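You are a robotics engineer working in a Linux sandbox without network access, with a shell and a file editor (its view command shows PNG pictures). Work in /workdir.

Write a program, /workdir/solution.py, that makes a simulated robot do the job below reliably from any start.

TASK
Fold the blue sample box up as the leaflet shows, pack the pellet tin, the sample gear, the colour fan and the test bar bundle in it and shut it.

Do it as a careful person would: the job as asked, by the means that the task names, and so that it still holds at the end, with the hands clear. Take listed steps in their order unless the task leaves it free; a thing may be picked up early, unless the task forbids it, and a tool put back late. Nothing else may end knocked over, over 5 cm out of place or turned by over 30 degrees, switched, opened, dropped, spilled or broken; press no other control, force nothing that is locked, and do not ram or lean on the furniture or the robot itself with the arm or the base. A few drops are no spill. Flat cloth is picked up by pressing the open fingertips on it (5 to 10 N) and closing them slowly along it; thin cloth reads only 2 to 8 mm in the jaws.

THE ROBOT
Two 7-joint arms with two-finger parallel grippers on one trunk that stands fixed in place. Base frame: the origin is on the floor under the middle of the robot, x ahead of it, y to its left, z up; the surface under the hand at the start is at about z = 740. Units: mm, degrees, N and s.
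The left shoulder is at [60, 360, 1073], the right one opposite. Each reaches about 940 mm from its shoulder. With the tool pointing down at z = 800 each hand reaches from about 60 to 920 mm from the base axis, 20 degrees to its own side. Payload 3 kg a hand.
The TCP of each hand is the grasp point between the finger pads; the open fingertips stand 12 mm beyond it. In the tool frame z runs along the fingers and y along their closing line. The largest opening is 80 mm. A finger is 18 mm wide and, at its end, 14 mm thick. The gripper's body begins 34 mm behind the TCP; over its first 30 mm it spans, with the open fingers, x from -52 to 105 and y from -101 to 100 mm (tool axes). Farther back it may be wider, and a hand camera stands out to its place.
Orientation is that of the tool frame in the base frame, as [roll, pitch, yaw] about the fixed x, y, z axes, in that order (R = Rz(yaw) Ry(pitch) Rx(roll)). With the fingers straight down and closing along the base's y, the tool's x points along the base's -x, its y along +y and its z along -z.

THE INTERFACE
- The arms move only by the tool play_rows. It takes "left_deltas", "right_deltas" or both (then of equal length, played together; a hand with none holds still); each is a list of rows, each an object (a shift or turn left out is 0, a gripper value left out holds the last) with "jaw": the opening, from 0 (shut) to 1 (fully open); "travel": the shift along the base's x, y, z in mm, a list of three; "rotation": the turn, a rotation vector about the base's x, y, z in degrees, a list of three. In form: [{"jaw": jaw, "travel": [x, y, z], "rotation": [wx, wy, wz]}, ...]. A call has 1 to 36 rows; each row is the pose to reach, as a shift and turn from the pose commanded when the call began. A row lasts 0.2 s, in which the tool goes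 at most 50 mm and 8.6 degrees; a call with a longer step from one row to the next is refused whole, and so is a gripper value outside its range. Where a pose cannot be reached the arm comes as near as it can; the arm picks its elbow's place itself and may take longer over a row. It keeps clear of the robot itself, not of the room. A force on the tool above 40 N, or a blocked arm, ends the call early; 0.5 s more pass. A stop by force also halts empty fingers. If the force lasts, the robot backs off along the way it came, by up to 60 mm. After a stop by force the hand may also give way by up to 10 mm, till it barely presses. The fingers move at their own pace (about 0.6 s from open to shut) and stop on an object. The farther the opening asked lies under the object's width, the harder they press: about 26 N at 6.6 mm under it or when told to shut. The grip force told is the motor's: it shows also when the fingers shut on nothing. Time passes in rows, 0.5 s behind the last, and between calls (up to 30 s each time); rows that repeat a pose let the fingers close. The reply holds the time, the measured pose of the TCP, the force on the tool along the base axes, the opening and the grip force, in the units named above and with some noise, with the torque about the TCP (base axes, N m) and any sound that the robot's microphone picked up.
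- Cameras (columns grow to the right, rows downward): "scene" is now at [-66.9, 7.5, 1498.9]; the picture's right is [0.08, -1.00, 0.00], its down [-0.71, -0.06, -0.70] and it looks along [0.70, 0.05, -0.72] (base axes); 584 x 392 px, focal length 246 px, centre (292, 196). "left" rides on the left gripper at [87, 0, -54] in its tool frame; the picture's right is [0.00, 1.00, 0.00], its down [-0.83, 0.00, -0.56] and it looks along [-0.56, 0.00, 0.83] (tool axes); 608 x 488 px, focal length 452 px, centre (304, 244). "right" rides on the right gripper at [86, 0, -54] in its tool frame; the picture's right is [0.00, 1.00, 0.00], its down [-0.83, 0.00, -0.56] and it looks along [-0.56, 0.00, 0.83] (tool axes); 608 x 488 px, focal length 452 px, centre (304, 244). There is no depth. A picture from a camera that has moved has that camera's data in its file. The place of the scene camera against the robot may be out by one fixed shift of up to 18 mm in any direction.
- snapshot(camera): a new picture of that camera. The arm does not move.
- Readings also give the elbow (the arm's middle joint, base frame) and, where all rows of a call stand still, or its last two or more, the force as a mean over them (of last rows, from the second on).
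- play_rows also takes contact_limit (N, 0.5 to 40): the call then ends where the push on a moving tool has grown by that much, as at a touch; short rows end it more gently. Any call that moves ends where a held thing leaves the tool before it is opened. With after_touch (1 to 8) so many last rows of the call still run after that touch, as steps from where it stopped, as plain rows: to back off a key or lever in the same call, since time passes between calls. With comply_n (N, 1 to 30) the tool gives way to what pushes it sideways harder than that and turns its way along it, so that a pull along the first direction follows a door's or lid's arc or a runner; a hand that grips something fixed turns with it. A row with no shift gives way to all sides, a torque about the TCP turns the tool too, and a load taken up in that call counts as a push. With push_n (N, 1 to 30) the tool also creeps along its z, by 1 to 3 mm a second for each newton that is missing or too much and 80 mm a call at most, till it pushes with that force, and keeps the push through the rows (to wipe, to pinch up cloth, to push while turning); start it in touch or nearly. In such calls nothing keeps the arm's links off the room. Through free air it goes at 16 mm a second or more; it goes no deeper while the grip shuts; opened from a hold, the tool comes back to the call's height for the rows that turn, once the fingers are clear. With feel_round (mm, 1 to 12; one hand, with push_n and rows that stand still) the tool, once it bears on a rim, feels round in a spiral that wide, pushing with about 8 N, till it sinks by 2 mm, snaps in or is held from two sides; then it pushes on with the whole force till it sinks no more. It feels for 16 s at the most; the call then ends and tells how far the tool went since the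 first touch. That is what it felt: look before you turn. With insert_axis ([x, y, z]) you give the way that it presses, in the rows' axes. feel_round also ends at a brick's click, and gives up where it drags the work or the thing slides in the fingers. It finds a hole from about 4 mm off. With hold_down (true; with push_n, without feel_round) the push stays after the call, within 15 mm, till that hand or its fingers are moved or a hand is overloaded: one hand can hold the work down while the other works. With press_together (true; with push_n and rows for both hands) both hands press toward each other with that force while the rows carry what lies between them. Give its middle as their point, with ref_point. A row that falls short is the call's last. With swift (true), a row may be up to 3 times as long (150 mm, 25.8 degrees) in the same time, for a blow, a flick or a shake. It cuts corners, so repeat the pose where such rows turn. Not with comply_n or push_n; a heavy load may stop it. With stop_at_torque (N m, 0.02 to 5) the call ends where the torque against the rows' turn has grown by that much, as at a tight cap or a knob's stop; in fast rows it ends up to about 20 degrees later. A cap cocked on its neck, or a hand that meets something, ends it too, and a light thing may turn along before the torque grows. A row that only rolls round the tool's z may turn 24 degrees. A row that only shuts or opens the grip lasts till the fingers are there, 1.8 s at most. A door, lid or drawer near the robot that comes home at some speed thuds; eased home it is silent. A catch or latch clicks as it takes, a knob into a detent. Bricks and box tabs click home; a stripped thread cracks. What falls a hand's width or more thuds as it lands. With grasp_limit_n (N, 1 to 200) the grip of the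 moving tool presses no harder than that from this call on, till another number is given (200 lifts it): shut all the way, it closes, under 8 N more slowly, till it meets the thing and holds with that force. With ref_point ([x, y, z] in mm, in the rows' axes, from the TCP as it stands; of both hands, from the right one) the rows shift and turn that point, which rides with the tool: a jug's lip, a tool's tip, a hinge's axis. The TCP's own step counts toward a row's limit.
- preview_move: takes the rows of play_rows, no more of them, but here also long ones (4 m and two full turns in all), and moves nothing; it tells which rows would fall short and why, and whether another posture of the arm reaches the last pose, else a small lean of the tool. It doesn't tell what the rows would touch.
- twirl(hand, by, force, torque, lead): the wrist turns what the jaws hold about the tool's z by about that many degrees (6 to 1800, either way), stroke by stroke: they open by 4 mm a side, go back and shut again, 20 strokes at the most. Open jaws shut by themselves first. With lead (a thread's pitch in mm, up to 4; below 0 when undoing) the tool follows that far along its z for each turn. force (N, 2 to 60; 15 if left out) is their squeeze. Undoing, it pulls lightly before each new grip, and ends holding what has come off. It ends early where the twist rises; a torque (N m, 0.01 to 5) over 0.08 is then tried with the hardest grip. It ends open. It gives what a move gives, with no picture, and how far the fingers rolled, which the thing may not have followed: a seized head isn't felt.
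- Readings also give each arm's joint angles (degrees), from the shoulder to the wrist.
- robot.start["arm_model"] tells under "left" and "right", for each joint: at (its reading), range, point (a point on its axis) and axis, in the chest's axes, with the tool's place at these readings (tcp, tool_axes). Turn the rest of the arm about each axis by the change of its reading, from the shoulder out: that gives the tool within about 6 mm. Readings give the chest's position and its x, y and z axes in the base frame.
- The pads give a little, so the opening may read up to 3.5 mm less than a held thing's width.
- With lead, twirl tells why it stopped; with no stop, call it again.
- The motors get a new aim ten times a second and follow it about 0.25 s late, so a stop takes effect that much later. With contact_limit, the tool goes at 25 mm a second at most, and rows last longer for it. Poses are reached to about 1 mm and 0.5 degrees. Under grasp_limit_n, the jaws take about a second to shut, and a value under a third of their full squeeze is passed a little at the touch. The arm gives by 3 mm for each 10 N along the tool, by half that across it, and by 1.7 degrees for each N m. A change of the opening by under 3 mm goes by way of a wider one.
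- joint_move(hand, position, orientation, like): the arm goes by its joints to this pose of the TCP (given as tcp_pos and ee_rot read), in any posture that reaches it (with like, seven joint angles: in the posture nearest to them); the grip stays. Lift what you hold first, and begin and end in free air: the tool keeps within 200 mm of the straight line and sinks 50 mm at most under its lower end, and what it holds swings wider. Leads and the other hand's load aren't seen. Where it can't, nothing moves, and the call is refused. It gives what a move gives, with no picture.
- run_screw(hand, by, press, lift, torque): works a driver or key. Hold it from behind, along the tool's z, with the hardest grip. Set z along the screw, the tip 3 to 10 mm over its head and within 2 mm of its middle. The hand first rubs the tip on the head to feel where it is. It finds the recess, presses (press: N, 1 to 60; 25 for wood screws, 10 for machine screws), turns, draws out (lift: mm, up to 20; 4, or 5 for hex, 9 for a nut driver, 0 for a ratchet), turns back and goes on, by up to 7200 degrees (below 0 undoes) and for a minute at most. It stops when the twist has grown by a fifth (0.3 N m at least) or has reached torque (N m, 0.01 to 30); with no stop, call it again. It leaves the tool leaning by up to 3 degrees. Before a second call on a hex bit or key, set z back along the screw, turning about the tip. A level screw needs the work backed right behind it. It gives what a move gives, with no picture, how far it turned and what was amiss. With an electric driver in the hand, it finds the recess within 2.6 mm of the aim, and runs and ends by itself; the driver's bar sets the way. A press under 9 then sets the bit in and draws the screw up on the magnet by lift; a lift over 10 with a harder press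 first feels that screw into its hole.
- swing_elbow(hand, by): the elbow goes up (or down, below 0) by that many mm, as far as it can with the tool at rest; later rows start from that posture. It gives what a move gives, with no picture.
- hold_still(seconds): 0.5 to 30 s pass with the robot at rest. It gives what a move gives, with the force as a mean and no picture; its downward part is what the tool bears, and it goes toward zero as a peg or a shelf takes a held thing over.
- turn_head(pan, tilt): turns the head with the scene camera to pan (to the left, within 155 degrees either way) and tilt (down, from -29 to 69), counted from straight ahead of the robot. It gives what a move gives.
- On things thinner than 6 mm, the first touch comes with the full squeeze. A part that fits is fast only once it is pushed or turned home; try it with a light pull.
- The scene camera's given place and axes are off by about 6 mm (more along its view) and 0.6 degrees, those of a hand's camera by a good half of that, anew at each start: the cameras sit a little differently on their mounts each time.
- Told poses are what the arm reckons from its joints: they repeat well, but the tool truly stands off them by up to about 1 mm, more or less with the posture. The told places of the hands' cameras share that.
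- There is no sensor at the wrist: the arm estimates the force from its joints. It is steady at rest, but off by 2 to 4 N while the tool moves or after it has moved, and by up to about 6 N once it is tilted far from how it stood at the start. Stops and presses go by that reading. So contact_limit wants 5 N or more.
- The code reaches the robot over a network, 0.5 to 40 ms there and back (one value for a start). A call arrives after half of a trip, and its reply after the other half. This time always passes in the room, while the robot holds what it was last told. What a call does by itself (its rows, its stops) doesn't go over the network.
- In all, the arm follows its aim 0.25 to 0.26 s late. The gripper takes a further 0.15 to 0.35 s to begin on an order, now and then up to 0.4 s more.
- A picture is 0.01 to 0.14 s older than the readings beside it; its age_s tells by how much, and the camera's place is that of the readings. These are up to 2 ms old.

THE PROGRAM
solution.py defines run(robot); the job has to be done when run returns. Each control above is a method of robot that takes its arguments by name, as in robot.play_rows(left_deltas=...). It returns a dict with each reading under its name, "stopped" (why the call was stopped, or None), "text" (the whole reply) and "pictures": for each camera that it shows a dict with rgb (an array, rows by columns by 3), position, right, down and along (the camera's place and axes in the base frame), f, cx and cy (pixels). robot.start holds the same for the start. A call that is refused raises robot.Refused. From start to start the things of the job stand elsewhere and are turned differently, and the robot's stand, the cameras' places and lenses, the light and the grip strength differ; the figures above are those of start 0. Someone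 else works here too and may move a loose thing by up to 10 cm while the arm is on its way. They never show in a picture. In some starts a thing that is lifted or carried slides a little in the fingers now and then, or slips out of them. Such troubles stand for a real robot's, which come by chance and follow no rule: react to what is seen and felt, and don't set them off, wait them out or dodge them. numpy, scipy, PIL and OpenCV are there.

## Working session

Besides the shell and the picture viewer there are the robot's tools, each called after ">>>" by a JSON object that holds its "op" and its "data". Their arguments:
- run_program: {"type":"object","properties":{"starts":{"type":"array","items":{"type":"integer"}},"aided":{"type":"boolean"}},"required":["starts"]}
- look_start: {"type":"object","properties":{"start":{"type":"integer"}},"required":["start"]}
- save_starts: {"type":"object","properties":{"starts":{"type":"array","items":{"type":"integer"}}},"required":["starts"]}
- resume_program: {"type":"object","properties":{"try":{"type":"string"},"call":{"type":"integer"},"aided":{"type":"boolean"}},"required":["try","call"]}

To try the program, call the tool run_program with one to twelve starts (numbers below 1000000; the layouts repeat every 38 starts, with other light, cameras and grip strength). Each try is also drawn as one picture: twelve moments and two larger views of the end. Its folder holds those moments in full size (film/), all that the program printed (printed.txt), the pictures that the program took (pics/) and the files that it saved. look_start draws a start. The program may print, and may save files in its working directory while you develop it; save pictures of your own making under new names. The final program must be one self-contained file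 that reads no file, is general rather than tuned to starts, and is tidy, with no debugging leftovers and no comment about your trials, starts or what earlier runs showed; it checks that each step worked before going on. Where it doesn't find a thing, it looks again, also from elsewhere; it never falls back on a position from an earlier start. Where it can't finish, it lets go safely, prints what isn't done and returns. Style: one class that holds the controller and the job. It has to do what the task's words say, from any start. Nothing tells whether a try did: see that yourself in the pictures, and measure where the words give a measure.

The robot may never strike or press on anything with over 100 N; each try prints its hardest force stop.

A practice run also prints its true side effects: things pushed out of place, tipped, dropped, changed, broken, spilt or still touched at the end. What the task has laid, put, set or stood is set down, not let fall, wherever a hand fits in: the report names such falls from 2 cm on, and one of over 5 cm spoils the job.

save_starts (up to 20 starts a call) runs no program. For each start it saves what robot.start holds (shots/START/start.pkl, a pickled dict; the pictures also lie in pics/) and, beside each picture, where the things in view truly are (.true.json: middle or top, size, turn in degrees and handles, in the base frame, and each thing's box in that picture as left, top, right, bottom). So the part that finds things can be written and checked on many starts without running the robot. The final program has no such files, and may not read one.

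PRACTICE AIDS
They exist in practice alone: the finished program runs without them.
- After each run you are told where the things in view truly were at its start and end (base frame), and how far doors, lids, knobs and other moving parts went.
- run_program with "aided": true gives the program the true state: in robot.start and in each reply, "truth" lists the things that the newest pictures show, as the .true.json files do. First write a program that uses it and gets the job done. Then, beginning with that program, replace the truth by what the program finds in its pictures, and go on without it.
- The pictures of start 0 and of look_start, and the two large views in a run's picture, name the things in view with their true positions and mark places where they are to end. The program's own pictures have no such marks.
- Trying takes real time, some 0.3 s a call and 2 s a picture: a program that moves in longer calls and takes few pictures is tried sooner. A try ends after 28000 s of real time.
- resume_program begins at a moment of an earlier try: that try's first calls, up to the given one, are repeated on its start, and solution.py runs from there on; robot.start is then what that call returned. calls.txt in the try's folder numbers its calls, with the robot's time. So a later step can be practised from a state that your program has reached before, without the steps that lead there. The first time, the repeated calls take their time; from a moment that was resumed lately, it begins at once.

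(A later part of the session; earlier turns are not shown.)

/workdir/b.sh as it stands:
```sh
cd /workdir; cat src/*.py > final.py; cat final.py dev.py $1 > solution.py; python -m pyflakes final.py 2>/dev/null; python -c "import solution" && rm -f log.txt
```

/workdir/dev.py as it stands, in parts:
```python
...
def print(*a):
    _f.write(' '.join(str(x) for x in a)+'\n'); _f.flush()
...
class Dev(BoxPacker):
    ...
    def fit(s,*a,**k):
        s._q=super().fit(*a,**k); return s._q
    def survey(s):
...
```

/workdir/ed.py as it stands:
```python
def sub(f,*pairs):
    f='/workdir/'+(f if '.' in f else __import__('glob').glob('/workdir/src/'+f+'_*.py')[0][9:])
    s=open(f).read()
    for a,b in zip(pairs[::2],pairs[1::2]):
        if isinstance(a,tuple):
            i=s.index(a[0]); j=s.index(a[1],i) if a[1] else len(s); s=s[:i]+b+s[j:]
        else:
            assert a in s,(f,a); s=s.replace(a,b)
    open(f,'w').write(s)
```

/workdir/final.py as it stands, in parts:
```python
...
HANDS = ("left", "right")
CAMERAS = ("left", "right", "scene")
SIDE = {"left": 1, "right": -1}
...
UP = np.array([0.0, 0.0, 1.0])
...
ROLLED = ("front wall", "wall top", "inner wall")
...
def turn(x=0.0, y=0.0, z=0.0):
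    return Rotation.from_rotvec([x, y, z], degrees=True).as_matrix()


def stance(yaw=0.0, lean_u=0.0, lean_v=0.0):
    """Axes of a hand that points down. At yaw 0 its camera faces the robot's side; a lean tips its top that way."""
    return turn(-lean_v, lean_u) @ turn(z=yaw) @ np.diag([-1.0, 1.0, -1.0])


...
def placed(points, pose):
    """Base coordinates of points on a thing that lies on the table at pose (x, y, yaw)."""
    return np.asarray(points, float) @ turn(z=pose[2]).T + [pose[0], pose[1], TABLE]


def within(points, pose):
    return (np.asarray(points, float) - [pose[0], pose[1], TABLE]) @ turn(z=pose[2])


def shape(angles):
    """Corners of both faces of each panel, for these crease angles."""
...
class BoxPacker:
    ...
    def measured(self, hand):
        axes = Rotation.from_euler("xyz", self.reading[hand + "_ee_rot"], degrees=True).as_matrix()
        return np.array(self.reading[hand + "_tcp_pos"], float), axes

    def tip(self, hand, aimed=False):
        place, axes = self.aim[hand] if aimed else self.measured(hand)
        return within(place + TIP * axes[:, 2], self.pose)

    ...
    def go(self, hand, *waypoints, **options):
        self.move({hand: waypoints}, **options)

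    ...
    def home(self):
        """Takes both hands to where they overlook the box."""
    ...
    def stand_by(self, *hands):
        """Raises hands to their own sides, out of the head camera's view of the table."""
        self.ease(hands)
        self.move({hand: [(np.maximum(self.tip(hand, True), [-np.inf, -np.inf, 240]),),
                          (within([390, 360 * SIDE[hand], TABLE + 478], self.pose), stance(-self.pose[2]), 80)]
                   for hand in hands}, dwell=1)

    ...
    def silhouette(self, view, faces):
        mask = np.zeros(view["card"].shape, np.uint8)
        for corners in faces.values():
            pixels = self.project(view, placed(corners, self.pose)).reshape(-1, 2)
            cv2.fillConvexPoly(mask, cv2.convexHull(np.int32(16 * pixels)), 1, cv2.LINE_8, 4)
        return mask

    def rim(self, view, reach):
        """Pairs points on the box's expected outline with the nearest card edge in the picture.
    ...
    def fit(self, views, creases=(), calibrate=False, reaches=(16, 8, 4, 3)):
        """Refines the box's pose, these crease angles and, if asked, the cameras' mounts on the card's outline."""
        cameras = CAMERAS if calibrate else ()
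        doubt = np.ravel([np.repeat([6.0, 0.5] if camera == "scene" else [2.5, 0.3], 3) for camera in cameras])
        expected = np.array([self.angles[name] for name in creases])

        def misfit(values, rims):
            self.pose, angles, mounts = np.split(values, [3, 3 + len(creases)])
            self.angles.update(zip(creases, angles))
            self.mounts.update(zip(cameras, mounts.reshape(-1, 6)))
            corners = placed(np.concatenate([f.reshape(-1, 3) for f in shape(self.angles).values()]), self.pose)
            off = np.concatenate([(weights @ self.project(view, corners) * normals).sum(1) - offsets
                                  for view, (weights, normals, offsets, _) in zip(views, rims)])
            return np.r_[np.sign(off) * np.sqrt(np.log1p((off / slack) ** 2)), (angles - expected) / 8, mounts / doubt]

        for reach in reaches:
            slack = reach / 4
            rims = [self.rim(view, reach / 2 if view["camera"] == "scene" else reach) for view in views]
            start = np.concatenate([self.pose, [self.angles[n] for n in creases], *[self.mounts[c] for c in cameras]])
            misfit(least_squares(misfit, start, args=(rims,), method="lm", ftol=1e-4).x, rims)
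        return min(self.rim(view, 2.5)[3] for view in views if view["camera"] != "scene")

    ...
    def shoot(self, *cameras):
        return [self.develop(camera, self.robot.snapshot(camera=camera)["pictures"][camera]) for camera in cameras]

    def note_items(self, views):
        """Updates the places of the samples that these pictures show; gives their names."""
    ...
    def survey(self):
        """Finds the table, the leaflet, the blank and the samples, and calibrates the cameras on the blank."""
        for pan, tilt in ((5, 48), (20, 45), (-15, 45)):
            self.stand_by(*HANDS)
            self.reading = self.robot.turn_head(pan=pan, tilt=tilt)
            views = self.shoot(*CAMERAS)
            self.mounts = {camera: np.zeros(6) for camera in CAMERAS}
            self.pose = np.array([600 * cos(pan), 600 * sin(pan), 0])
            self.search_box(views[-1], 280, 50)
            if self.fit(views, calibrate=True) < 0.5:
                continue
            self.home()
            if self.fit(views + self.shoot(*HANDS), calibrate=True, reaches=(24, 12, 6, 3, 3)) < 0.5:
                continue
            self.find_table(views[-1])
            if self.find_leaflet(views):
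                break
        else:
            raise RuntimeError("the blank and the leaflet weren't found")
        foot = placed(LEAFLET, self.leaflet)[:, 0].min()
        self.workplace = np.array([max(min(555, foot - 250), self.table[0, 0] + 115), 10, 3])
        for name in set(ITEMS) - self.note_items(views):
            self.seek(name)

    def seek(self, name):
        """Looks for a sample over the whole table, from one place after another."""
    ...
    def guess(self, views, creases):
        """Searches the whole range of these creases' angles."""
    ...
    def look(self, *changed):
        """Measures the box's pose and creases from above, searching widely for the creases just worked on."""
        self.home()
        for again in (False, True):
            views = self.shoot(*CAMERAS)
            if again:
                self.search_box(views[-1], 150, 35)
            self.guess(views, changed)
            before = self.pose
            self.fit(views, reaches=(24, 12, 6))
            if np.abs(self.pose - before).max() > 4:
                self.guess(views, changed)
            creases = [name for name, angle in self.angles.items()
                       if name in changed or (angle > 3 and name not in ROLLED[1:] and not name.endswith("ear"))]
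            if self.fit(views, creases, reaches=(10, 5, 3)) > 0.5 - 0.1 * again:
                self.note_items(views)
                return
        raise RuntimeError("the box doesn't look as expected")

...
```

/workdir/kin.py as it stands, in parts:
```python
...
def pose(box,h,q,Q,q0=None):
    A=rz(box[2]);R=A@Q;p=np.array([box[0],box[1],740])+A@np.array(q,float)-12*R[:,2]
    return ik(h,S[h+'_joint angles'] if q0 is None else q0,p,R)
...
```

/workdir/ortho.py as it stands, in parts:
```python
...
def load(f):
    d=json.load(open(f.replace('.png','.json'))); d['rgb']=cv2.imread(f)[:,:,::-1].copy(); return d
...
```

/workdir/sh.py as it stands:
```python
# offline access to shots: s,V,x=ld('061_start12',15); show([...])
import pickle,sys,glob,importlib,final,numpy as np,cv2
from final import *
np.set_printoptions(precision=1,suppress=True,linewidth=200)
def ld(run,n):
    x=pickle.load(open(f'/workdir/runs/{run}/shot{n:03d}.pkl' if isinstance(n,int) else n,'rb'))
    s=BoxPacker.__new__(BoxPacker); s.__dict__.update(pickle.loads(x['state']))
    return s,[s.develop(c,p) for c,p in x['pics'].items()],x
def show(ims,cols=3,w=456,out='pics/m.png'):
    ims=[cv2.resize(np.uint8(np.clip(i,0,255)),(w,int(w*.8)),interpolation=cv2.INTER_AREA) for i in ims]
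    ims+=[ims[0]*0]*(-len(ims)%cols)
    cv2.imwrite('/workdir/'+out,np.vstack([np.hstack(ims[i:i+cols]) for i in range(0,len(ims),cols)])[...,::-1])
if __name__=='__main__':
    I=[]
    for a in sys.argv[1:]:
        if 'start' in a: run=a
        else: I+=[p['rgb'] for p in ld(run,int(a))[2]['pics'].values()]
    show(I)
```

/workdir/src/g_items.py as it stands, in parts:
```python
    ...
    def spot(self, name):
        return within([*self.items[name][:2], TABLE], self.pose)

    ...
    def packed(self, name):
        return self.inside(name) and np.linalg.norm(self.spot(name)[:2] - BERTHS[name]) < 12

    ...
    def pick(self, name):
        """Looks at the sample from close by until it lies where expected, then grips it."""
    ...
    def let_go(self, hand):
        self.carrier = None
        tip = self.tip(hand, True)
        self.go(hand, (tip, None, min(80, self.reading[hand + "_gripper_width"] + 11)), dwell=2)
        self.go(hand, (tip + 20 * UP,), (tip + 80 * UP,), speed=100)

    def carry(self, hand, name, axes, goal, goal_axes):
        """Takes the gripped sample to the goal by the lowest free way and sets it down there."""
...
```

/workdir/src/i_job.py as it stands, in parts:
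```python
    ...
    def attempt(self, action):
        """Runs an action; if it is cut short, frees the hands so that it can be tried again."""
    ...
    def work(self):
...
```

View /workdir/pics/m.png

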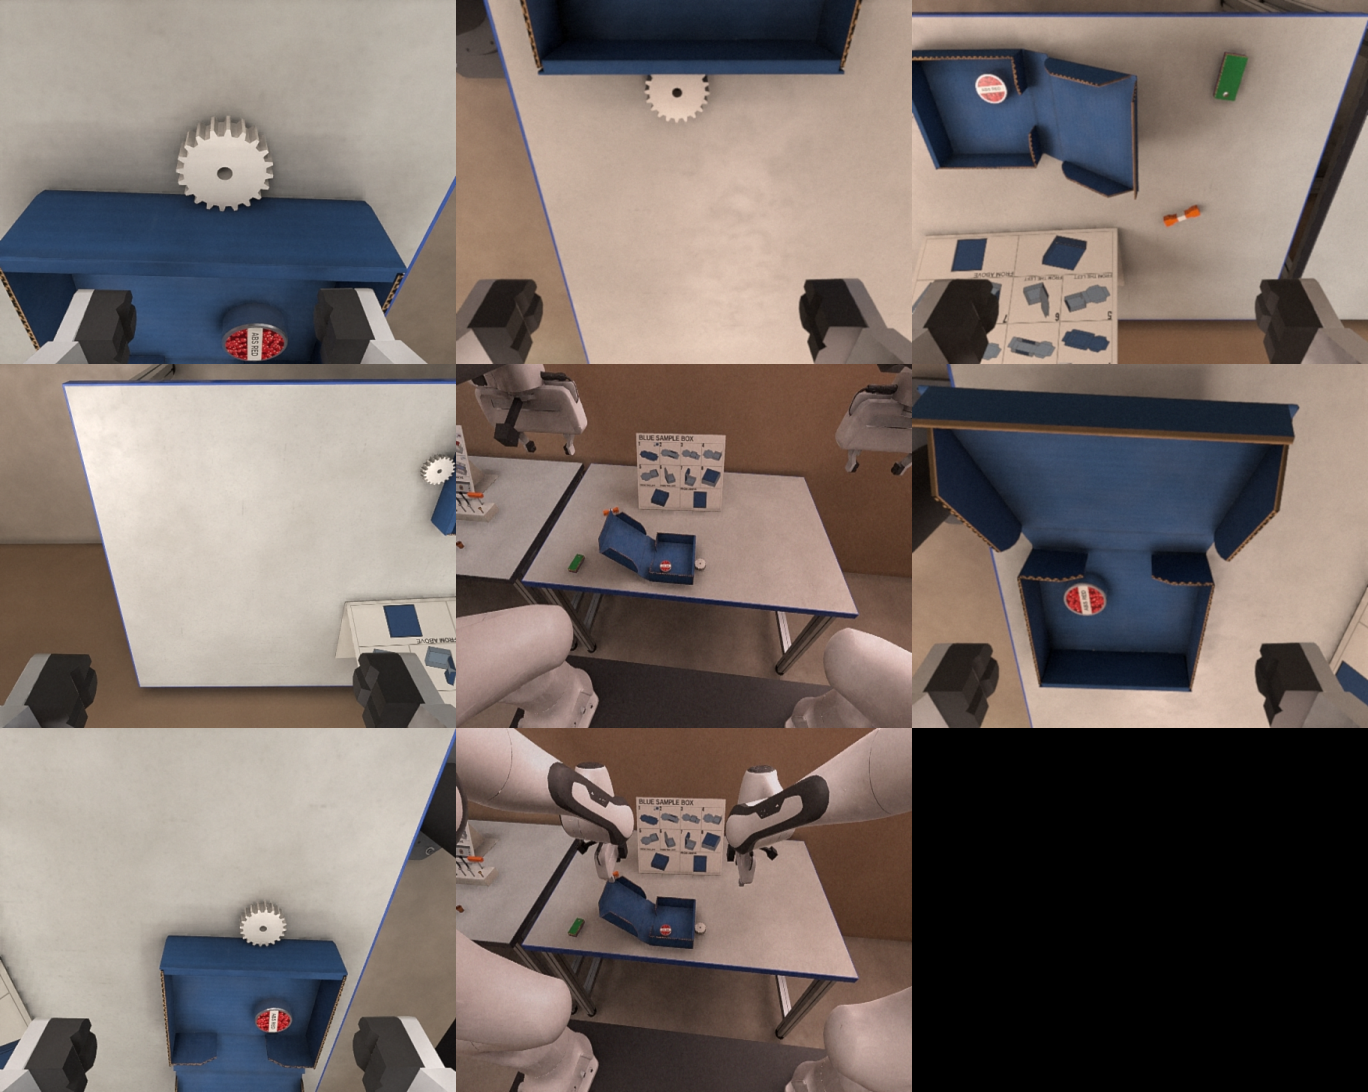

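```bash
cd /workdir && awk '/^LOOK 271/,/^LOOK 310/' runs/068_start50/log.txt | cut -c1-150; for s in 49 57; do echo == $s; grep -B5 -A1 "Interrupted" runs/068_start$s/log.txt | cut -c1-200; done
```

```text
LOOK 271 591s 555.8,16.5,2.3 box -1.1,-0.3,-0.1 q0.73 NS=93/90 FS=94/90 NFE=89/90 FFE=90/90 NBE=93/91 FBE=94/93 FW=87/89 WT=82/89 IW=97/90 BW=37/37 FL
    272 595s l[-152.3,350.2,478.4]F[-0,0,0]g80 box -1.2,-0.2,-0.1
    273 599s r[260.6,-255.1,183.6]F[0,-1,-0]g80 box -1.0,-0.3,-0.1
    275 602s r[275.5,-237.9,70.5]F[1,-0,-2]g68 box -1.1,-0.3,-0.2
    277 604s r[285.0,-235.7,31.3]F[-0,-0,-2]g68 box -1.1,-0.3,-0.2
    279 606s r[240.3,-242.9,190.4]F[1,1,-2]g78 box -1.1,-0.3,-0.2
    281 610s r[292.7,-234.5,28.3]F[1,1,-1]g68 box -1.1,-0.3,-0.2
    282 611s r[292.4,-234.2,8.4]F[1,-0,-1]g68 box -1.1,-0.3,-0.1
    283 613s r[292.5,-234.3,8.4]F[0,-1,-2]g45 box -1.1,-0.3,-0.1
PICK right g45.3 lean16 283 sample gear 293,-235 true 292,-235,8
    284 616s r[219.1,-265.6,17.5]F[0,-0,-0]g45 box -1.1,-0.3,-0.2
    285 617s r[219.1,-265.6,9.1]F[1,0,-1]g45 box -1.1,-0.3,-0.2
    286 618s r[219.2,-265.8,9.2]F[1,0,-1]g56 box -1.1,-0.3,-0.2
    287 620s r[219.4,-265.7,89.6]F[-0,-0,-4]g56 box -1.1,-0.3,-0.2
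PUT 288 sample gear 220,-267 true 218,-266,8
    289 621s l[-152.0,350.4,478.5]F[-0,-0,-0]g80 box -1.1,-0.3,-0.2
    290 624s r[219.2,-267.3,195.2]F[1,-1,-1]g80 box -1.1,-0.3,-0.2
    292 626s r[219.6,-265.7,68.8]F[1,-0,-1]g68 box -1.1,-0.3,-0.2
    294 628s r[219.8,-265.2,29.0]F[1,-1,-1]g68 box -1.1,-0.3,-0.2
    296 630s r[219.0,-266.4,194.4]F[-0,-1,-3]g78 box -1.1,-0.3,-0.2
    298 634s r[220.2,-266.2,24.4]F[0,1,-1]g68 box -1.1,-0.3,-0.2
    299 635s r[220.2,-266.5,5.0]F[0,-1,-0]g68 box -1.1,-0.3,-0.2
    300 637s r[220.3,-266.5,5.0]F[0,-0,1]g46 box -1.1,-0.3,-0.2
PICK right g45.9 lean0 300 sample gear 220,-266 true 219,-268,8
    301 644s r[-36.9,-27.2,21.1]F[1,-0,-0]g46 box -1.2,-0.2,-0.1
    302 644s r[-37.7,-27.2,12.8]F[1,-1,-1]g46 box -1.2,-0.2,-0.1
    303 646s r[-37.6,-27.1,13.0]F[2,-0,-2]g57 box -1.2,-0.2,-0.1
    304 648s r[-38.2,-27.0,92.4]F[1,-1,-3]g57 box -1.2,-0.2,-0.1
PUT 305 sample gear -36,-29 true -37,-28,11
    306 652s l[0.1,290.2,230.9]F[-0,1,0]g80 r[0.7,-150.3,229.4]F[-1,-1,-2]g80 box -1.1,-0.3,-0.1
   joint_move right [-25.6, 10.4, 50.9, 124.0, -10.4, 49.7, -60.6] [-7.2, 7.8, 31.9, 124.2, -5.2, 49.1, -64.4]
LOOK 310 653s 555.8,16.1,2.4 box -1.0,-0.0,-0.2 q0.75 NS=93/90 FS=94/90 NFE=89/90 FFE=90/90 NBE=93/91 FBE=94/93 FW=86/89 WT=82/89 IW=97/90 BW=37/37 FL
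== 49
  table 0.0
    49 77s l[-101.8,314.5,8.7]F[0,-1,0]g0 r[102.9,-162.0,9.3]F[-1,-2,0]g0 box -0.9,-0.5,-0.0
    50 79s l[-97.3,310.9,1.0]F[1,-0,1]g0 r[99.7,-158.1,2.0]F[-0,-1,0]g0 box -0.8,-0.5,-0.0
  > 51 stopped in row 16 (left hand): the force on the tool passed its limit at 40 N (the readings are from after the stop); the commanded pose is now the measured one
    51 82s l[-4.6,338.8,1.2]F[-0,7,4]g13 r[23.2,-174.8,2.7]F[-0,-6,-0]g0 box -22.6,5.5,-18.9 FFE=2
Interrupted: stopped in row 16 (left hand): the force on the tool passed its limit at 40 N (the readings are from after the stop); the commanded pose is now the measured one
    52 84s l[-4.9,340.3,0.5]F[0,11,4]g23 box -23.2,2.4,-18.6
--
    102 186s l[143.5,10.6,25.0]F[15,1,3]g0 box -2.0,0.9,0.6 FS=27
    103 188s l[155.5,41.3,2.6]F[-1,-0,-1]g0 box -2.0,0.9,0.6 FS=8
    104 190s l[143.0,42.3,14.5]F[6,-1,-2]g0 box -2.0,0.9,0.6 FS=26
  > 105 stopped in row 17 (right hand): the force on the tool passed its limit at 40 N (the readings are from after the stop); the commanded pose is now the measured one
    105 194s l[79.8,42.7,35.3]F[2,1,3]g0 box -6.3,1.2,0.7 FS=111
Interrupted: stopped in row 17 (right hand): the force on the tool passed its limit at 40 N (the readings are from after the stop); the commanded pose is now the measured one
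    106 200s l[-1.7,290.1,228.4]F[1,-0,-0]g80 r[0.8,-149.3,229.7]F[-1,-3,1]g80 box -37.7,1.8,-0.1 FS=62
== 57
    143 309s l[-20.0,45.9,15.3]F[-2,-0,0]g0 r[49.5,-216.4,6.4]F[-2,-0,1]g0 box 0.2,0.7,0.0
    144 311s l[-20.2,45.9,8.5]F[-2,-4,12]g0 box 0.2,0.7,0.0
    145 312s l[-20.1,45.7,7.6]F[-3,-4,22]g0 box 0.2,0.7,0.0
  > 146 stopped in row 5 (right hand): the force on the tool passed its limit at 40 N (the readings are from after the stop); the commanded pose is now the measured one
    146 314s r[50.4,-216.3,0.3]F[-2,-2,2]g14 box 0.4,1.3,-0.0
Interrupted: stopped in row 5 (right hand): the force on the tool passed its limit at 40 N (the readings are from after the stop); the commanded pose is now the measured one
    147 315s r[50.8,-219.0,0.3]F[-1,-7,1]g24 box 0.5,3.3,0.1
--
    201 427s r[-127.9,232.2,3.2]F[-3,-4,7]g0 box 0.1,0.4,0.0
  table 0.2
    202 429s r[-143.8,231.0,6.2]F[-0,-3,2]g0 box 0.1,0.4,0.0
  > 203 stopped in row 3 (left hand): the force on the tool passed its limit at 40 N (the readings are from after the stop); the commanded pose is now the measured one
    203 430s r[-143.1,231.4,2.3]F[1,-3,0]g0 box 0.1,0.4,0.0
Interrupted: stopped in row 3 (left hand): the force on the tool passed its limit at 40 N (the readings are from after the stop); the commanded pose is now the measured one
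    204 436s l[0.4,290.1,229.3]F[-1,-0,2]g80 r[0.5,-149.6,230.4]F[-2,-2,-1]g80 box 0.1,0.4,0.0
```

```bash
cd /workdir && cp -r src src_068 && python - <<'E'
from ed import sub
sub('g',
"gap / 2, -4, 15))","gap / 2, -14, 15))",
"(22, 32, 48, 66, 85, 110, 140, 170, 200, 240)","(22, 32, 48, 62, 76, 92, 115, 140, 170, 200, 240)",
"max(heights[max(0, i - 1):i + 2])","max(heights[max(0, i - 1):i + 3])",
"""            uneven = max(0, abs(axes[2, 1]) * (14 + width) - 6)
            cost = (lean / 2 + 2.5 * rise + abs(askew) / 1.5 + abs(offset) / 2 + 15 * uneven
""","""            sight = np.linspace(tip + 12 * UP, tip + axes @ [87, 0, -100], 12)
            hidden = np.linalg.norm(points[:, None] - sight[2:], axis=2).min() < 10
            uneven = max(0, abs(axes[2, 1]) * (14 + width) - 6)
            cost = (lean / 2 + 2.5 * rise + abs(askew) / 1.5 + abs(offset) / 2 + 15 * uneven + 15 * hidden
""",
"""            elif height > 100:
                self.seek(name)
                raise RuntimeError(f"the {name} wasn't where it had been seen")
""","""            elif attempt == 0:
                expected = self.spot(name)
                self.seek(name)
                if np.linalg.norm(self.spot(name) - expected) > 12:
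                    raise RuntimeError(f"the {name} wasn't where it had been seen")
            elif attempt > 4:
                break
""")
E
cat > x3.py <<'E'

class D3(Dev):
    def survey(s):
        x=pickle.load(open('/workdir/runs/068_start39/shot303.pkl','rb'))
        s.__dict__.update(pickle.loads(x['state'])); s.robot.n=306
        s.aim={h:s.measured(h) for h in HANDS}; s.gap['right']=0; s.carrier='right'
        a=np.array([213.6,-302.1]); b=np.array([-38,-27.])
        W=[([*(a+(b-a)*i/22),22 if i<14 else 66 if i<22 else 48],stance(min(90,30.06+i*5.449))) for i in [*range(12),*range(11,23)]]
        for seg in (W[:15],W[15:17],W[17:18],W[18:20],W[20:]+[([-38,-27,21],)]):
            s.go('right',*seg,speed=110); s.shoot('right','scene'); g=s._K['sample gear']; print(s.tip('right'),within(g['centre'],s.pose),g.get('tilt'))
        s.go('right',([-38,-27,13],),contact_limit=10); s.let_go('right')
        s.items['sample gear'][:2]=placed([-38,-27,0],s.pose)[:2]
        s.look()
        if s.packed('sample gear'):
            h,ax=s.pick('sample gear'); s.carry(h,'sample gear',ax,np.array([-10,-113,10.]),stance(-90*SIDE[h])); s.look()
def run(robot):
    try: D3(robot).work()
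    except Exception: print(traceback.format_exc()[-900:])
E
./b.sh x3.py
```

```text
(no output)
```

>>> {"op": "resume_program", "data": {"try": "068_start39", "call": 306, "aided": true}}

```text
start 39: the program ran to its end; ended at 661 s after 2 calls; force stops 0; side effects: none; picture: runs/069_start39/film.png
truly, at the start (base frame, mm): blue sample box middle [583.0, -43.0, 741.0], turned -9.0 degrees; pellet tin middle [528.0, -331.0, 749.0], turned 38.0 degrees; blue sample box inside top [584.0, -42.0, 743.0], turned -9.0 degrees; sample gear middle [747.0, -253.0, 748.0], turned -10.0 degrees; colour fan middle [467.0, 320.0, 748.0], turned 173.0 degrees; test bar bundle middle [750.0, 389.0, 748.0], turned 115.0 degrees; blue sample box inner wall middle [555.0, -211.0, 741.0], turned to -0.0 degrees (shut 90.0, open 0.0); blue sample box wall top middle [560.0, -182.0, 741.0], turned to -0.0 degrees (shut 90.0, open 0.0); blue sample box front wall middle [565.0, -154.0, 741.0], turned to -0.0 degrees (shut 90.0, open 0.0); blue sample box left front ear middle [449.0, -135.0, 741.0], turned to -0.0 degrees (shut 90.0, open 0.0); blue sample box right front ear middle [680.0, -173.0, 741.0], turned to -0.0 degrees (shut 90.0, open 0.0); blue sample box left lid wing middle [515.0, 194.0, 741.0], turned to 0.0 degrees (shut 90.0, open 0.0); blue sample box lid middle [619.0, 173.0, 741.0], turned to 0.0 degrees (shut 90.0, open 0.0); blue sample box left back ear middle [486.0, 86.0, 741.0], turned to 0.0 degrees (shut 90.0, open 0.0); blue sample box left side middle [468.0, -24.0, 741.0], turned to 0.0 degrees (shut 90.0, open 0.0); blue sample box back wall middle [602.0, 68.0, 741.0], turned to -0.0 degrees (shut 90.0, open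 0.0)
truly, at the end (base frame, mm): blue sample box middle [548.0, 15.0, 741.0], turned 3.0 degrees; pellet tin middle [509.0, 42.0, 752.0], turned 98.0 degrees; blue sample box inside top [548.0, 16.0, 743.0], turned 3.0 degrees; sample gear middle [706.0, -203.0, 748.0], turned 21.0 degrees; colour fan middle [469.0, 505.0, 748.0], turned 172.0 degrees; test bar bundle middle [755.0, 449.0, 748.0], turned 116.0 degrees; blue sample box lid flap middle [533.0, 265.0, 897.0], turned to 58.6 degrees (shut 90.0, open 0.0); blue sample box left lid wing middle [453.0, 189.0, 842.0], turned to 95.9 degrees (shut 90.0, open 0.0)
truly, parts that move: blue sample box inner wall turns from 90 (shut) to 0 (open) degrees: -0 at the start, -1.5 to 112.4 on the way, 90.1 at the end; blue sample box wall top turns from 90 (shut) to 0 (open) degrees: -0 at the start, -0.2 to 97.8 on the way, 89.1 at the end; blue sample box front wall turns from 90 (shut) to 0 (open) degrees: -0 at the start, -0 to 91 on the way, 89.4 at the end; blue sample box left front ear turns from 90 (shut) to 0 (open) degrees: -0 at the start, -52.7 to 156.7 on the way, 89.6 at the end; blue sample box right front ear turns from 90 (shut) to 0 (open) degrees: -0 at the start, -55.6 to 155.9 on the way, 89.6 at the end; blue sample box left lid wing turns from 90 (shut) to 0 (open) degrees: 0 at the start, 0 to 161.2 on the way, 95.9 at the end; blue sample box lid turns from 90 (shut) to 0 (open) degrees: 0 at the start, -0.3 to 6.8 on the way, -0.3 at the end; blue sample box left back ear turns from 90 (shut) to 0 (open) degrees: 0 at the start, -58.2 to 159.2 on the way, 93.2 at the end
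```

```bash
cd /workdir && cat runs/069_start39/log.txt | cut -c1-200
```

```text
  > 307 stopped in row 12 (right hand): the held thing left the tool; the commanded pose is now the measured one
    307 657s r[110.2,-188.4,21.7]F[0,1,-2]g0 box 0.2,-0.6,-0.0 NS=89 FS=90 NFE=90 FFE=90 NBE=93 FBE=92 FW=89 WT=89 IW=90 BW=39
Stopped: stopped in row 12 (right hand): the held thing left the tool; the commanded pose is now the measured one. Not done: moving the blank, folding the near side, folding the far side, folding the 
    308 662s l[-136.6,353.5,478.1]F[-0,0,2]g80 r[-179.5,-365.7,477.8]F[0,3,-2]g80 box 0.2,-0.4,-0.0 FL=59 NW=96
```

```bash
cd /workdir && cat > x3.py <<'E'

class D3(Dev):
    def survey(s):
        x=pickle.load(open('/workdir/runs/068_start39/shot303.pkl','rb'))
        s.__dict__.update(pickle.loads(x['state'])); s.robot.n=306
        s.aim={h:s.measured(h) for h in HANDS}; s.gap['right']=0
        s.attempt(lambda: s.carry('right','sample gear',turn(z=-s.pose[2])@s.aim['right'][1],np.array([-10,-114,6.]),stance(90)))
        s.look()
        for _ in range(3):
            if np.linalg.norm(s.spot('sample gear')[:2]-[-10,-114])>10:
                def f():
                    h,ax=s.pick('sample gear'); s.carry(h,'sample gear',ax,np.array([-10,-114,6.]),stance(-90*SIDE[h]))
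                s.attempt(f); s.look()
def run(robot):
    try: D3(robot).work()
    except Exception: print(traceback.format_exc()[-900:])
E
./b.sh x3.py
```

```text
(no output)
```

>>> {"op": "resume_program", "data": {"try": "068_start39", "call": 306, "aided": true}}

```text
start 39: the program ran to its end; ended at 862 s after 101 calls; force stops 0; side effects: none; picture: runs/070_start39/film.png
truly, at the start (base frame, mm): blue sample box middle [583.0, -43.0, 741.0], turned -9.0 degrees; pellet tin middle [528.0, -331.0, 749.0], turned 38.0 degrees; blue sample box inside top [584.0, -42.0, 743.0], turned -9.0 degrees; sample gear middle [747.0, -253.0, 748.0], turned -10.0 degrees; colour fan middle [467.0, 320.0, 748.0], turned 173.0 degrees; test bar bundle middle [750.0, 389.0, 748.0], turned 115.0 degrees; blue sample box inner wall middle [555.0, -211.0, 741.0], turned to -0.0 degrees (shut 90.0, open 0.0); blue sample box wall top middle [560.0, -182.0, 741.0], turned to -0.0 degrees (shut 90.0, open 0.0); blue sample box front wall middle [565.0, -154.0, 741.0], turned to -0.0 degrees (shut 90.0, open 0.0); blue sample box left front ear middle [449.0, -135.0, 741.0], turned to -0.0 degrees (shut 90.0, open 0.0); blue sample box right front ear middle [680.0, -173.0, 741.0], turned to -0.0 degrees (shut 90.0, open 0.0); blue sample box left lid wing middle [515.0, 194.0, 741.0], turned to 0.0 degrees (shut 90.0, open 0.0); blue sample box lid middle [619.0, 173.0, 741.0], turned to 0.0 degrees (shut 90.0, open 0.0); blue sample box left back ear middle [486.0, 86.0, 741.0], turned to 0.0 degrees (shut 90.0, open 0.0); blue sample box left side middle [468.0, -24.0, 741.0], turned to 0.0 degrees (shut 90.0, open 0.0); blue sample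 box back wall middle [602.0, 68.0, 741.0], turned to -0.0 degrees (shut 90.0, open 0.0)
truly, at the end (base frame, mm): blue sample box middle [545.0, 17.0, 741.0], turned 3.0 degrees; blue sample box inside top [545.0, 18.0, 743.0], turned 3.0 degrees
truly, parts that move: blue sample box inner wall turns from 90 (shut) to 0 (open) degrees: -0 at the start, -0 to 91.5 on the way, 91.5 at the end; blue sample box wall top turns from 90 (shut) to 0 (open) degrees: -0 at the start, -0 to 89.1 on the way, 87.7 at the end; blue sample box front wall turns from 90 (shut) to 0 (open) degrees: -0 at the start, -0 to 90.5 on the way, 89.4 at the end; blue sample box left front ear turns from 90 (shut) to 0 (open) degrees: -0 at the start, -0 to 90 on the way, 89.6 at the end; blue sample box right front ear turns from 90 (shut) to 0 (open) degrees: -0 at the start, -0 to 90 on the way, 89.6 at the end; blue sample box left lid wing turns from 90 (shut) to 0 (open) degrees: 0 at the start, 0 to 95.9 on the way, 95.8 at the end; blue sample box lid turns from 90 (shut) to 0 (open) degrees: 0 at the start, -0.5 to 94.6 on the way, 94.6 at the end; blue sample box left back ear turns from 90 (shut) to 0 (open) degrees: 0 at the start, 0 to 93.2 on the way, 90.4 at the end
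```

```bash
cd /workdir && grep -v "^    " runs/070_start39/log.txt | cut -c1-170
```

```text
  > 308 stopped in row 1 (right hand): the force on the tool changed by as much as was asked; the commanded pose now lies on the row's line, as far along as the tool got
PUT 311 sample gear -10,-116 true -10,-115,8
   joint_move right [-23.1, 8.3, 48.3, 125.6, -8.2, 48.9, -63.3] [-7.7, 6.7, 32.6, 125.6, -4.7, 48.5, -65.8]
LOOK 316 672s 547.4,17.7,3.3 box 0.4,-0.8,0.0 q0.79 NS=93/89 FS=94/90 NFE=90/90 FFE=94/90 NBE=91/93 FBE=95/92 FW=86/89 WT=82/89 IW=97/90 BW=38/38 FL=60/59 NW=101/96 FWi=1
PICK right g44.4 lean0 326 sample gear -10,-118 true -10,-117,8
PUT 331 sample gear -39,-26 true -39,-26,11
LOOK 335 699s 545.4,17.0,3.1 box 0.2,-1.0,-0.0 q0.80 NS=93/89 FS=94/90 NFE=90/90 FFE=94/90 NBE=91/93 FBE=95/92 FW=86/89 WT=82/89 IW=97/90 BW=38/38 FL=59/59 NW=101/96 FWi=
PICK left g33.2 lean0 345 colour fan -51,491 true -50,491,8
PUT 351 colour fan 30,-28 true 31,-28,11
   joint_move left [13.4, -5.8, -6.9, 139.6, -1.1, 46.1, -79.1] [-12.8, -6.1, 19.4, 139.6, 2.6, 46.2, -81.8]
LOOK 356 743s 545.5,16.8,3.1 box 0.1,-0.8,-0.1 q0.82 NS=93/89 FS=94/90 NFE=90/90 FFE=94/90 NBE=91/93 FBE=95/92 FW=86/89 WT=82/89 IW=97/90 BW=38/38 FL=60/59 NW=101/96 FWi=
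PICK left g9.6 lean0 366 test bar bundle 233,418 true 233,420,8
PUT 372 test bar bundle 32,25 true 30,25,11
   joint_move left [18.1, -5.8, -11.6, 139.6, -1.7, 45.9, -79.3] [-13.5, -5.9, 19.8, 139.6, 2.7, 45.9, -82.7]
   joint_move right [10.5, 5.5, 14.4, 125.9, -2.1, 48.7, -66.9] [-5.9, 6.2, 31.0, 125.9, -4.5, 48.8, -65.1]
LOOK 378 784s 545.5,16.8,3.1 box 0.1,-0.7,-0.0 q0.79 NS=93/89 FS=94/90 NFE=90/90 FFE=94/90 NBE=91/93 FBE=95/92 FW=87/89 WT=82/89 IW=97/90 BW=38/38 FL=59/59 NW=101/96 FWi=
   joint_move left [33.5, -6.4, -26.9, 139.4, -3.9, 46.4, -77.4] [-13.1, -5.9, 19.5, 139.4, 2.9, 46.4, -82.4]
   joint_move right [-26.6, 8.8, 52.1, 125.6, -9.5, 49.3, -61.6] [-7.6, 6.5, 32.7, 125.7, -4.9, 48.9, -64.8]
LOOK 406 857s lid 544.8,17.0,3.0 box 0.1,-0.2,0.0 q0.98 NS=94/90 FS=94/90 NFE=90/90 FFE=94/90 NBE=91/90 FBE=95/90 FW=87/89 WT=82/88 IW=97/92 BW=87/88 LID=91/95 FL=86/85 N
The box is folded, packed and shut.
```

```bash
cd /workdir && head -3 runs/070_start39/calls.txt; grep -n "^378\|^72 " runs/070_start39/calls.txt; cat > x4.py <<'E'

class D4(Dev):
    _k=0; _in=False
    def shut(s):
        s._k+=1; s._in=True; s._c=0
        try: return super().shut()
        finally: s._in=False
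    def tip_lid(s):
        s._in=False; super().tip_lid(); s._in=True
    def move(s,ways,*a,**k):
        if s._in and ways:
            s._c+=1
            if s._k==1 and s._c==2: raise RuntimeError('test A')
            if s._k==2 and s._c==5: raise RuntimeError('test B')
            if s._k==3 and s._c==8: raise RuntimeError('test C')
        return super().move(ways,*a,**k)
def run(robot):
    try: D4(robot).work()
    except Exception: print(traceback.format_exc()[-900:])
E
./b.sh x4.py
```

```text
1 2.7 s play_rows
2 3.8 s turn_head
3 3.8 s snapshot
72:72 115.7 s play_rows
378:378 784.2 s snapshot
```

>>> {"op": "resume_program", "data": {"try": "070_start39", "call": 378, "aided": true}}

```text
start 39: the program ran to its end; ended at 821 s after 21 calls; force stops 0; side effects: none; picture: runs/071_start39/film.png
truly, at the start (base frame, mm): blue sample box middle [583.0, -43.0, 741.0], turned -9.0 degrees; pellet tin middle [528.0, -331.0, 749.0], turned 38.0 degrees; blue sample box inside top [584.0, -42.0, 743.0], turned -9.0 degrees; sample gear middle [747.0, -253.0, 748.0], turned -10.0 degrees; colour fan middle [467.0, 320.0, 748.0], turned 173.0 degrees; test bar bundle middle [750.0, 389.0, 748.0], turned 115.0 degrees; blue sample box inner wall middle [555.0, -211.0, 741.0], turned to -0.0 degrees (shut 90.0, open 0.0); blue sample box wall top middle [560.0, -182.0, 741.0], turned to -0.0 degrees (shut 90.0, open 0.0); blue sample box front wall middle [565.0, -154.0, 741.0], turned to -0.0 degrees (shut 90.0, open 0.0); blue sample box left front ear middle [449.0, -135.0, 741.0], turned to -0.0 degrees (shut 90.0, open 0.0); blue sample box right front ear middle [680.0, -173.0, 741.0], turned to -0.0 degrees (shut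 90.0, open 0.0); blue sample box left lid wing middle [515.0, 194.0, 741.0], turned to 0.0 degrees (shut 90.0, open 0.0); blue sample box lid middle [619.0, 173.0, 741.0], turned to 0.0 degrees (shut 90.0, open 0.0); blue sample box left back ear middle [486.0, 86.0, 741.0], turned to 0.0 degrees (shut 90.0, open 0.0); blue sample box left side middle [468.0, -24.0, 741.0], turned to 0.0 degrees (shut 90.0, open 0.0); blue sample box back wall middle [602.0, 68.0, 741.0], turned to -0.0 degrees (shut 90.0, open 0.0)
truly, at the end (base frame, mm): blue sample box middle [547.0, -5.0, 741.0], turned 3.0 degrees; pellet tin middle [509.0, 24.0, 752.0], turned 97.0 degrees; blue sample box inside top [547.0, -3.0, 743.0], turned 3.0 degrees; sample gear middle [511.0, -31.0, 751.0], turned 49.0 degrees; colour fan middle [579.0, -30.0, 751.0], turned -177.0 degrees; test bar bundle middle [575.0, 23.0, 751.0], turned -177.0 degrees; blue sample box lid flap middle [537.0, 191.0, 936.0], turned to 58.6 degrees (shut 90.0, open 0.0); blue sample box left lid wing middle [455.0, 140.0, 860.0], turned to 95.9 degrees (shut 90.0, open 0.0)
truly, parts that move: blue sample box inner wall turns from 90 (shut) to 0 (open) degrees: -0 at the start, -0 to 90.8 on the way, 90.8 at the end; blue sample box wall top turns from 90 (shut) to 0 (open) degrees: -0 at the start, -0 to 89.1 on the way, 88.4 at the end; blue sample box front wall turns from 90 (shut) to 0 (open) degrees: -0 at the start, -0 to 89.7 on the way, 89.4 at the end; blue sample box left front ear turns from 90 (shut) to 0 (open) degrees: -0 at the start, -0 to 90 on the way, 89.6 at the end; blue sample box right front ear turns from 90 (shut) to 0 (open) degrees: -0 at the start, -0 to 90 on the way, 89.6 at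 the end; blue sample box left lid wing turns from 90 (shut) to 0 (open) degrees: 0 at the start, 0 to 95.9 on the way, 95.9 at the end; blue sample box lid turns from 90 (shut) to 0 (open) degrees: 0 at the start, -0.6 to 39.3 on the way, 15.8 at the end; blue sample box left back ear turns from 90 (shut) to 0 (open) degrees: 0 at the start, 0 to 93.2 on the way, 93.1 at the end
```

```bash
cd /workdir && cat runs/071_start39/log.txt | sed 's/NS=.*IW=[0-9/]*//' | cut -c1-170
```

```text
state from /workdir/runs/070_start39/state2.pkl 784.0
    376 786s l[0.5,289.8,229.7]F[-0,1,1]g80 r[-0.3,-150.2,230.1]F[0,0,-2]g80 box 0.1,-0.7,-0.0  BW=38 FL=59 NW=96 FWi=96
LOOK 379 786s 545.4,17.0,3.1 box 0.2,-1.0,-0.0 q0.76  BW=38/38 FL=59/59 NW=101/96 FWi=101/96
    380 789s r[0.1,-84.6,61.0]F[2,1,-0]g80 box 0.2,-1.0,-0.0 NFE=90 FFE=90 NBE=93 FW=89
    381 791s r[-0.2,-86.4,54.4]F[3,1,10]g80 box 0.2,-1.0,-0.0
    382 792s r[-0.2,-86.3,54.3]F[2,-1,20]g80 box 0.2,-1.0,-0.0
    383 794s l[-0.6,360.1,110.0]F[-0,-1,5]g0 box 0.2,-1.0,-0.0
    384 799s l[-1.3,74.0,160.5]F[1,2,3]g0 box 0.3,-1.0,-0.1 LID=8
    385 804s l[-1.0,86.1,102.1]F[-1,-1,7]g80 box 0.2,-0.9,-0.1 BW=91 LID=18
    386 806s l[-0.6,67.9,72.9]F[-1,1,7]g80 box 0.2,-0.9,-0.0 LID=39
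Interrupted: test A
    387 807s r[0.1,-87.2,54.1]F[1,1,0]g80 box 0.2,-0.9,-0.0
    388 813s l[-0.2,289.3,230.5]F[-0,1,1]g80 r[0.5,-150.8,230.2]F[0,1,-3]g80 box 0.3,-22.0,-0.2 LID=16
   joint_move right [-24.6, 8.3, 50.0, 125.7, -8.2, 49.1, -62.6] [-6.9, 6.4, 32.0, 125.8, -4.2, 48.8, -65.4]
LOOK 395 814s lid 546.8,-3.8,2.8 box 0.2,-1.1,-0.0 q0.28  BW=45/44 LID=13/16 FL=59/59 NW=101/96 FWi=101/96
Stopped: the box doesn't look as expected. Not done: shutting the lid.
    396 821s l[-139.5,371.4,478.2]F[-1,1,1]g80 r[-174.7,-347.9,478.7]F[0,1,-2]g80 box 0.2,-1.2,0.0
```

```bash
cd /workdir && cat > t14.py <<'E'
from sh import *
s,V,x=ld(sys.argv[1],int(sys.argv[2]))
s.guess(V,('lid',)); s.fit(V,reaches=(24,12,6))
cr=[n for n,a in s.angles.items() if n=='lid' or (a>3 and n not in ROLLED[1:] and not n.endswith('ear'))]
print(s.fit(V,cr,reaches=(10,5,3)),[ (round(s.rim(v,2.5)[3],2),len(s.rim(v,2.5)[0])) for v in V])
I=[]
for v in V:
    im=np.uint8(np.clip(v['rgb'],0,255)).copy(); c,_=cv2.findContours(s.silhouette(v,shape(s.angles)),cv2.RETR_LIST,cv2.CHAIN_APPROX_NONE); cv2.drawContours(im,c,-1,(255,0,0),1); I.append(im)
show(I)
E
python t14.py 071_start39 395
```

```text
0.2727272727272727 [(np.float64(0.27), 16), (np.float64(0.95), 121), (np.float64(0.88), 56)]
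```

View /workdir/pics/m.png

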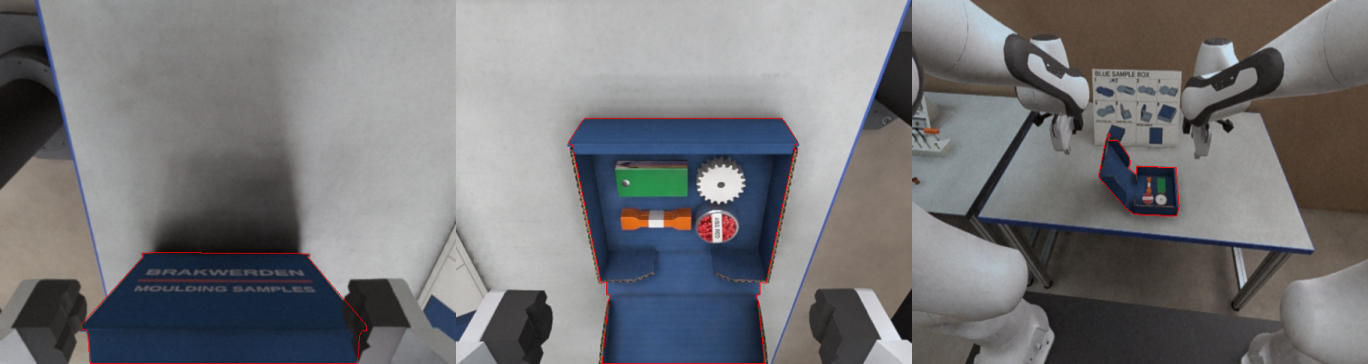

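```bash
cd /workdir && python - <<'E'
from ed import sub
sub('d',
'''        return min(self.rim(view, 2.5)[3] for view in views if view["camera"] != "scene")''',
'''        return np.array([self.rim(view, 2.5)[3] for view in views if view["camera"] in HANDS])''',
'''        """Refines the box's pose, these crease angles and, if asked, the cameras' mounts on the card's outline."""''',
'''        """Refines the box's pose, these crease angles and, if asked, the cameras' mounts on the card's outline.

        Gives the share of the outline that each hand's picture bears out.
        """''')
sub('f',
"if self.fit(views, calibrate=True) < 0.5:","if self.fit(views, calibrate=True).min() < 0.5:",
"reaches=(24, 12, 6, 3, 3)) < 0.5:","reaches=(24, 12, 6, 3, 3)).min() < 0.5:",
"""        for again in (False, True):
            views = self.shoot(*CAMERAS)
""","""        for again in range(3):
            if again == 2:
                self.stand_by(*HANDS)
            views = self.shoot(*CAMERAS)
""",
"""            if self.fit(views, creases, reaches=(10, 5, 3)) > 0.5 - 0.1 * again:
                self.note_items(views)
                return
""","""            shares = self.fit(views, creases, reaches=(10, 5, 3))
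            if (shares.mean() if again else shares.min()) > 0.5:
                self.note_items(views)
                if again == 2:
                    self.home()
                return
""")
E
./b.sh x4.py; sed -i 's/s._q=super().fit(\*a,\*\*k); return s._q/r=super().fit(*a,**k); s._q=r.min(); return r/' dev.py; ./b.sh x4.py
```

```text
(no output)
```

>>> {"op": "resume_program", "data": {"try": "070_start39", "call": 378, "aided": true}}

```text
start 39: the program ran to its end; ended at 955 s after 92 calls; force stops 2, the hardest at 48 N; side effects: none; picture: runs/072_start39/film.png
truly, at the start (base frame, mm): blue sample box middle [583.0, -43.0, 741.0], turned -9.0 degrees; pellet tin middle [528.0, -331.0, 749.0], turned 38.0 degrees; blue sample box inside top [584.0, -42.0, 743.0], turned -9.0 degrees; sample gear middle [747.0, -253.0, 748.0], turned -10.0 degrees; colour fan middle [467.0, 320.0, 748.0], turned 173.0 degrees; test bar bundle middle [750.0, 389.0, 748.0], turned 115.0 degrees; blue sample box inner wall middle [555.0, -211.0, 741.0], turned to -0.0 degrees (shut 90.0, open 0.0); blue sample box wall top middle [560.0, -182.0, 741.0], turned to -0.0 degrees (shut 90.0, open 0.0); blue sample box front wall middle [565.0, -154.0, 741.0], turned to -0.0 degrees (shut 90.0, open 0.0); blue sample box left front ear middle [449.0, -135.0, 741.0], turned to -0.0 degrees (shut 90.0, open 0.0); blue sample box right front ear middle [680.0, -173.0, 741.0], turned to -0.0 degrees (shut 90.0, open 0.0); blue sample box left lid wing middle [515.0, 194.0, 741.0], turned to 0.0 degrees (shut 90.0, open 0.0); blue sample box lid middle [619.0, 173.0, 741.0], turned to 0.0 degrees (shut 90.0, open 0.0); blue sample box left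 back ear middle [486.0, 86.0, 741.0], turned to 0.0 degrees (shut 90.0, open 0.0); blue sample box left side middle [468.0, -24.0, 741.0], turned to 0.0 degrees (shut 90.0, open 0.0); blue sample box back wall middle [602.0, 68.0, 741.0], turned to -0.0 degrees (shut 90.0, open 0.0)
truly, at the end (base frame, mm): blue sample box middle [548.0, -34.0, 741.0], turned 4.0 degrees; pellet tin middle [510.0, -8.0, 752.0], turned 98.0 degrees; blue sample box inside top [548.0, -32.0, 743.0], turned 4.0 degrees; sample gear middle [512.0, -64.0, 751.0], turned 50.0 degrees; colour fan middle [581.0, -62.0, 751.0], turned -176.0 degrees; test bar bundle middle [575.0, -8.0, 751.0], turned -176.0 degrees; blue sample box lid flap middle [542.0, 65.0, 954.0], turned to 59.8 degrees (shut 90.0, open 0.0)
truly, parts that move: blue sample box inner wall turns from 90 (shut) to 0 (open) degrees: -0 at the start, -0 to 91.2 on the way, 91.2 at the end; blue sample box wall top turns from 90 (shut) to 0 (open) degrees: -0 at the start, -0 to 88.7 on the way, 88 at the end; blue sample box front wall turns from 90 (shut) to 0 (open) degrees: -0 at the start, -0 to 90.5 on the way, 89.4 at the end; blue sample box left front ear turns from 90 (shut) to 0 (open) degrees: -0 at the start, -0 to 90 on the way, 89.6 at the end; blue sample box right front ear turns from 90 (shut) to 0 (open) degrees: -0 at the start, -0 to 90 on the way, 89.6 at the end; blue sample box left lid wing turns from 90 (shut) to 0 (open) degrees: 0 at the start, 0 to 95.9 on the way, 94.4 at the end; blue sample box lid turns from 90 (shut) to 0 (open) degrees: 0 at the start, -0.6 to 72.4 on the way, 41.1 at the end; blue sample box left back ear turns from 90 (shut) to 0 (open) degrees: 0 at the start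, 0 to 94.5 on the way, 94.5 at the end
```

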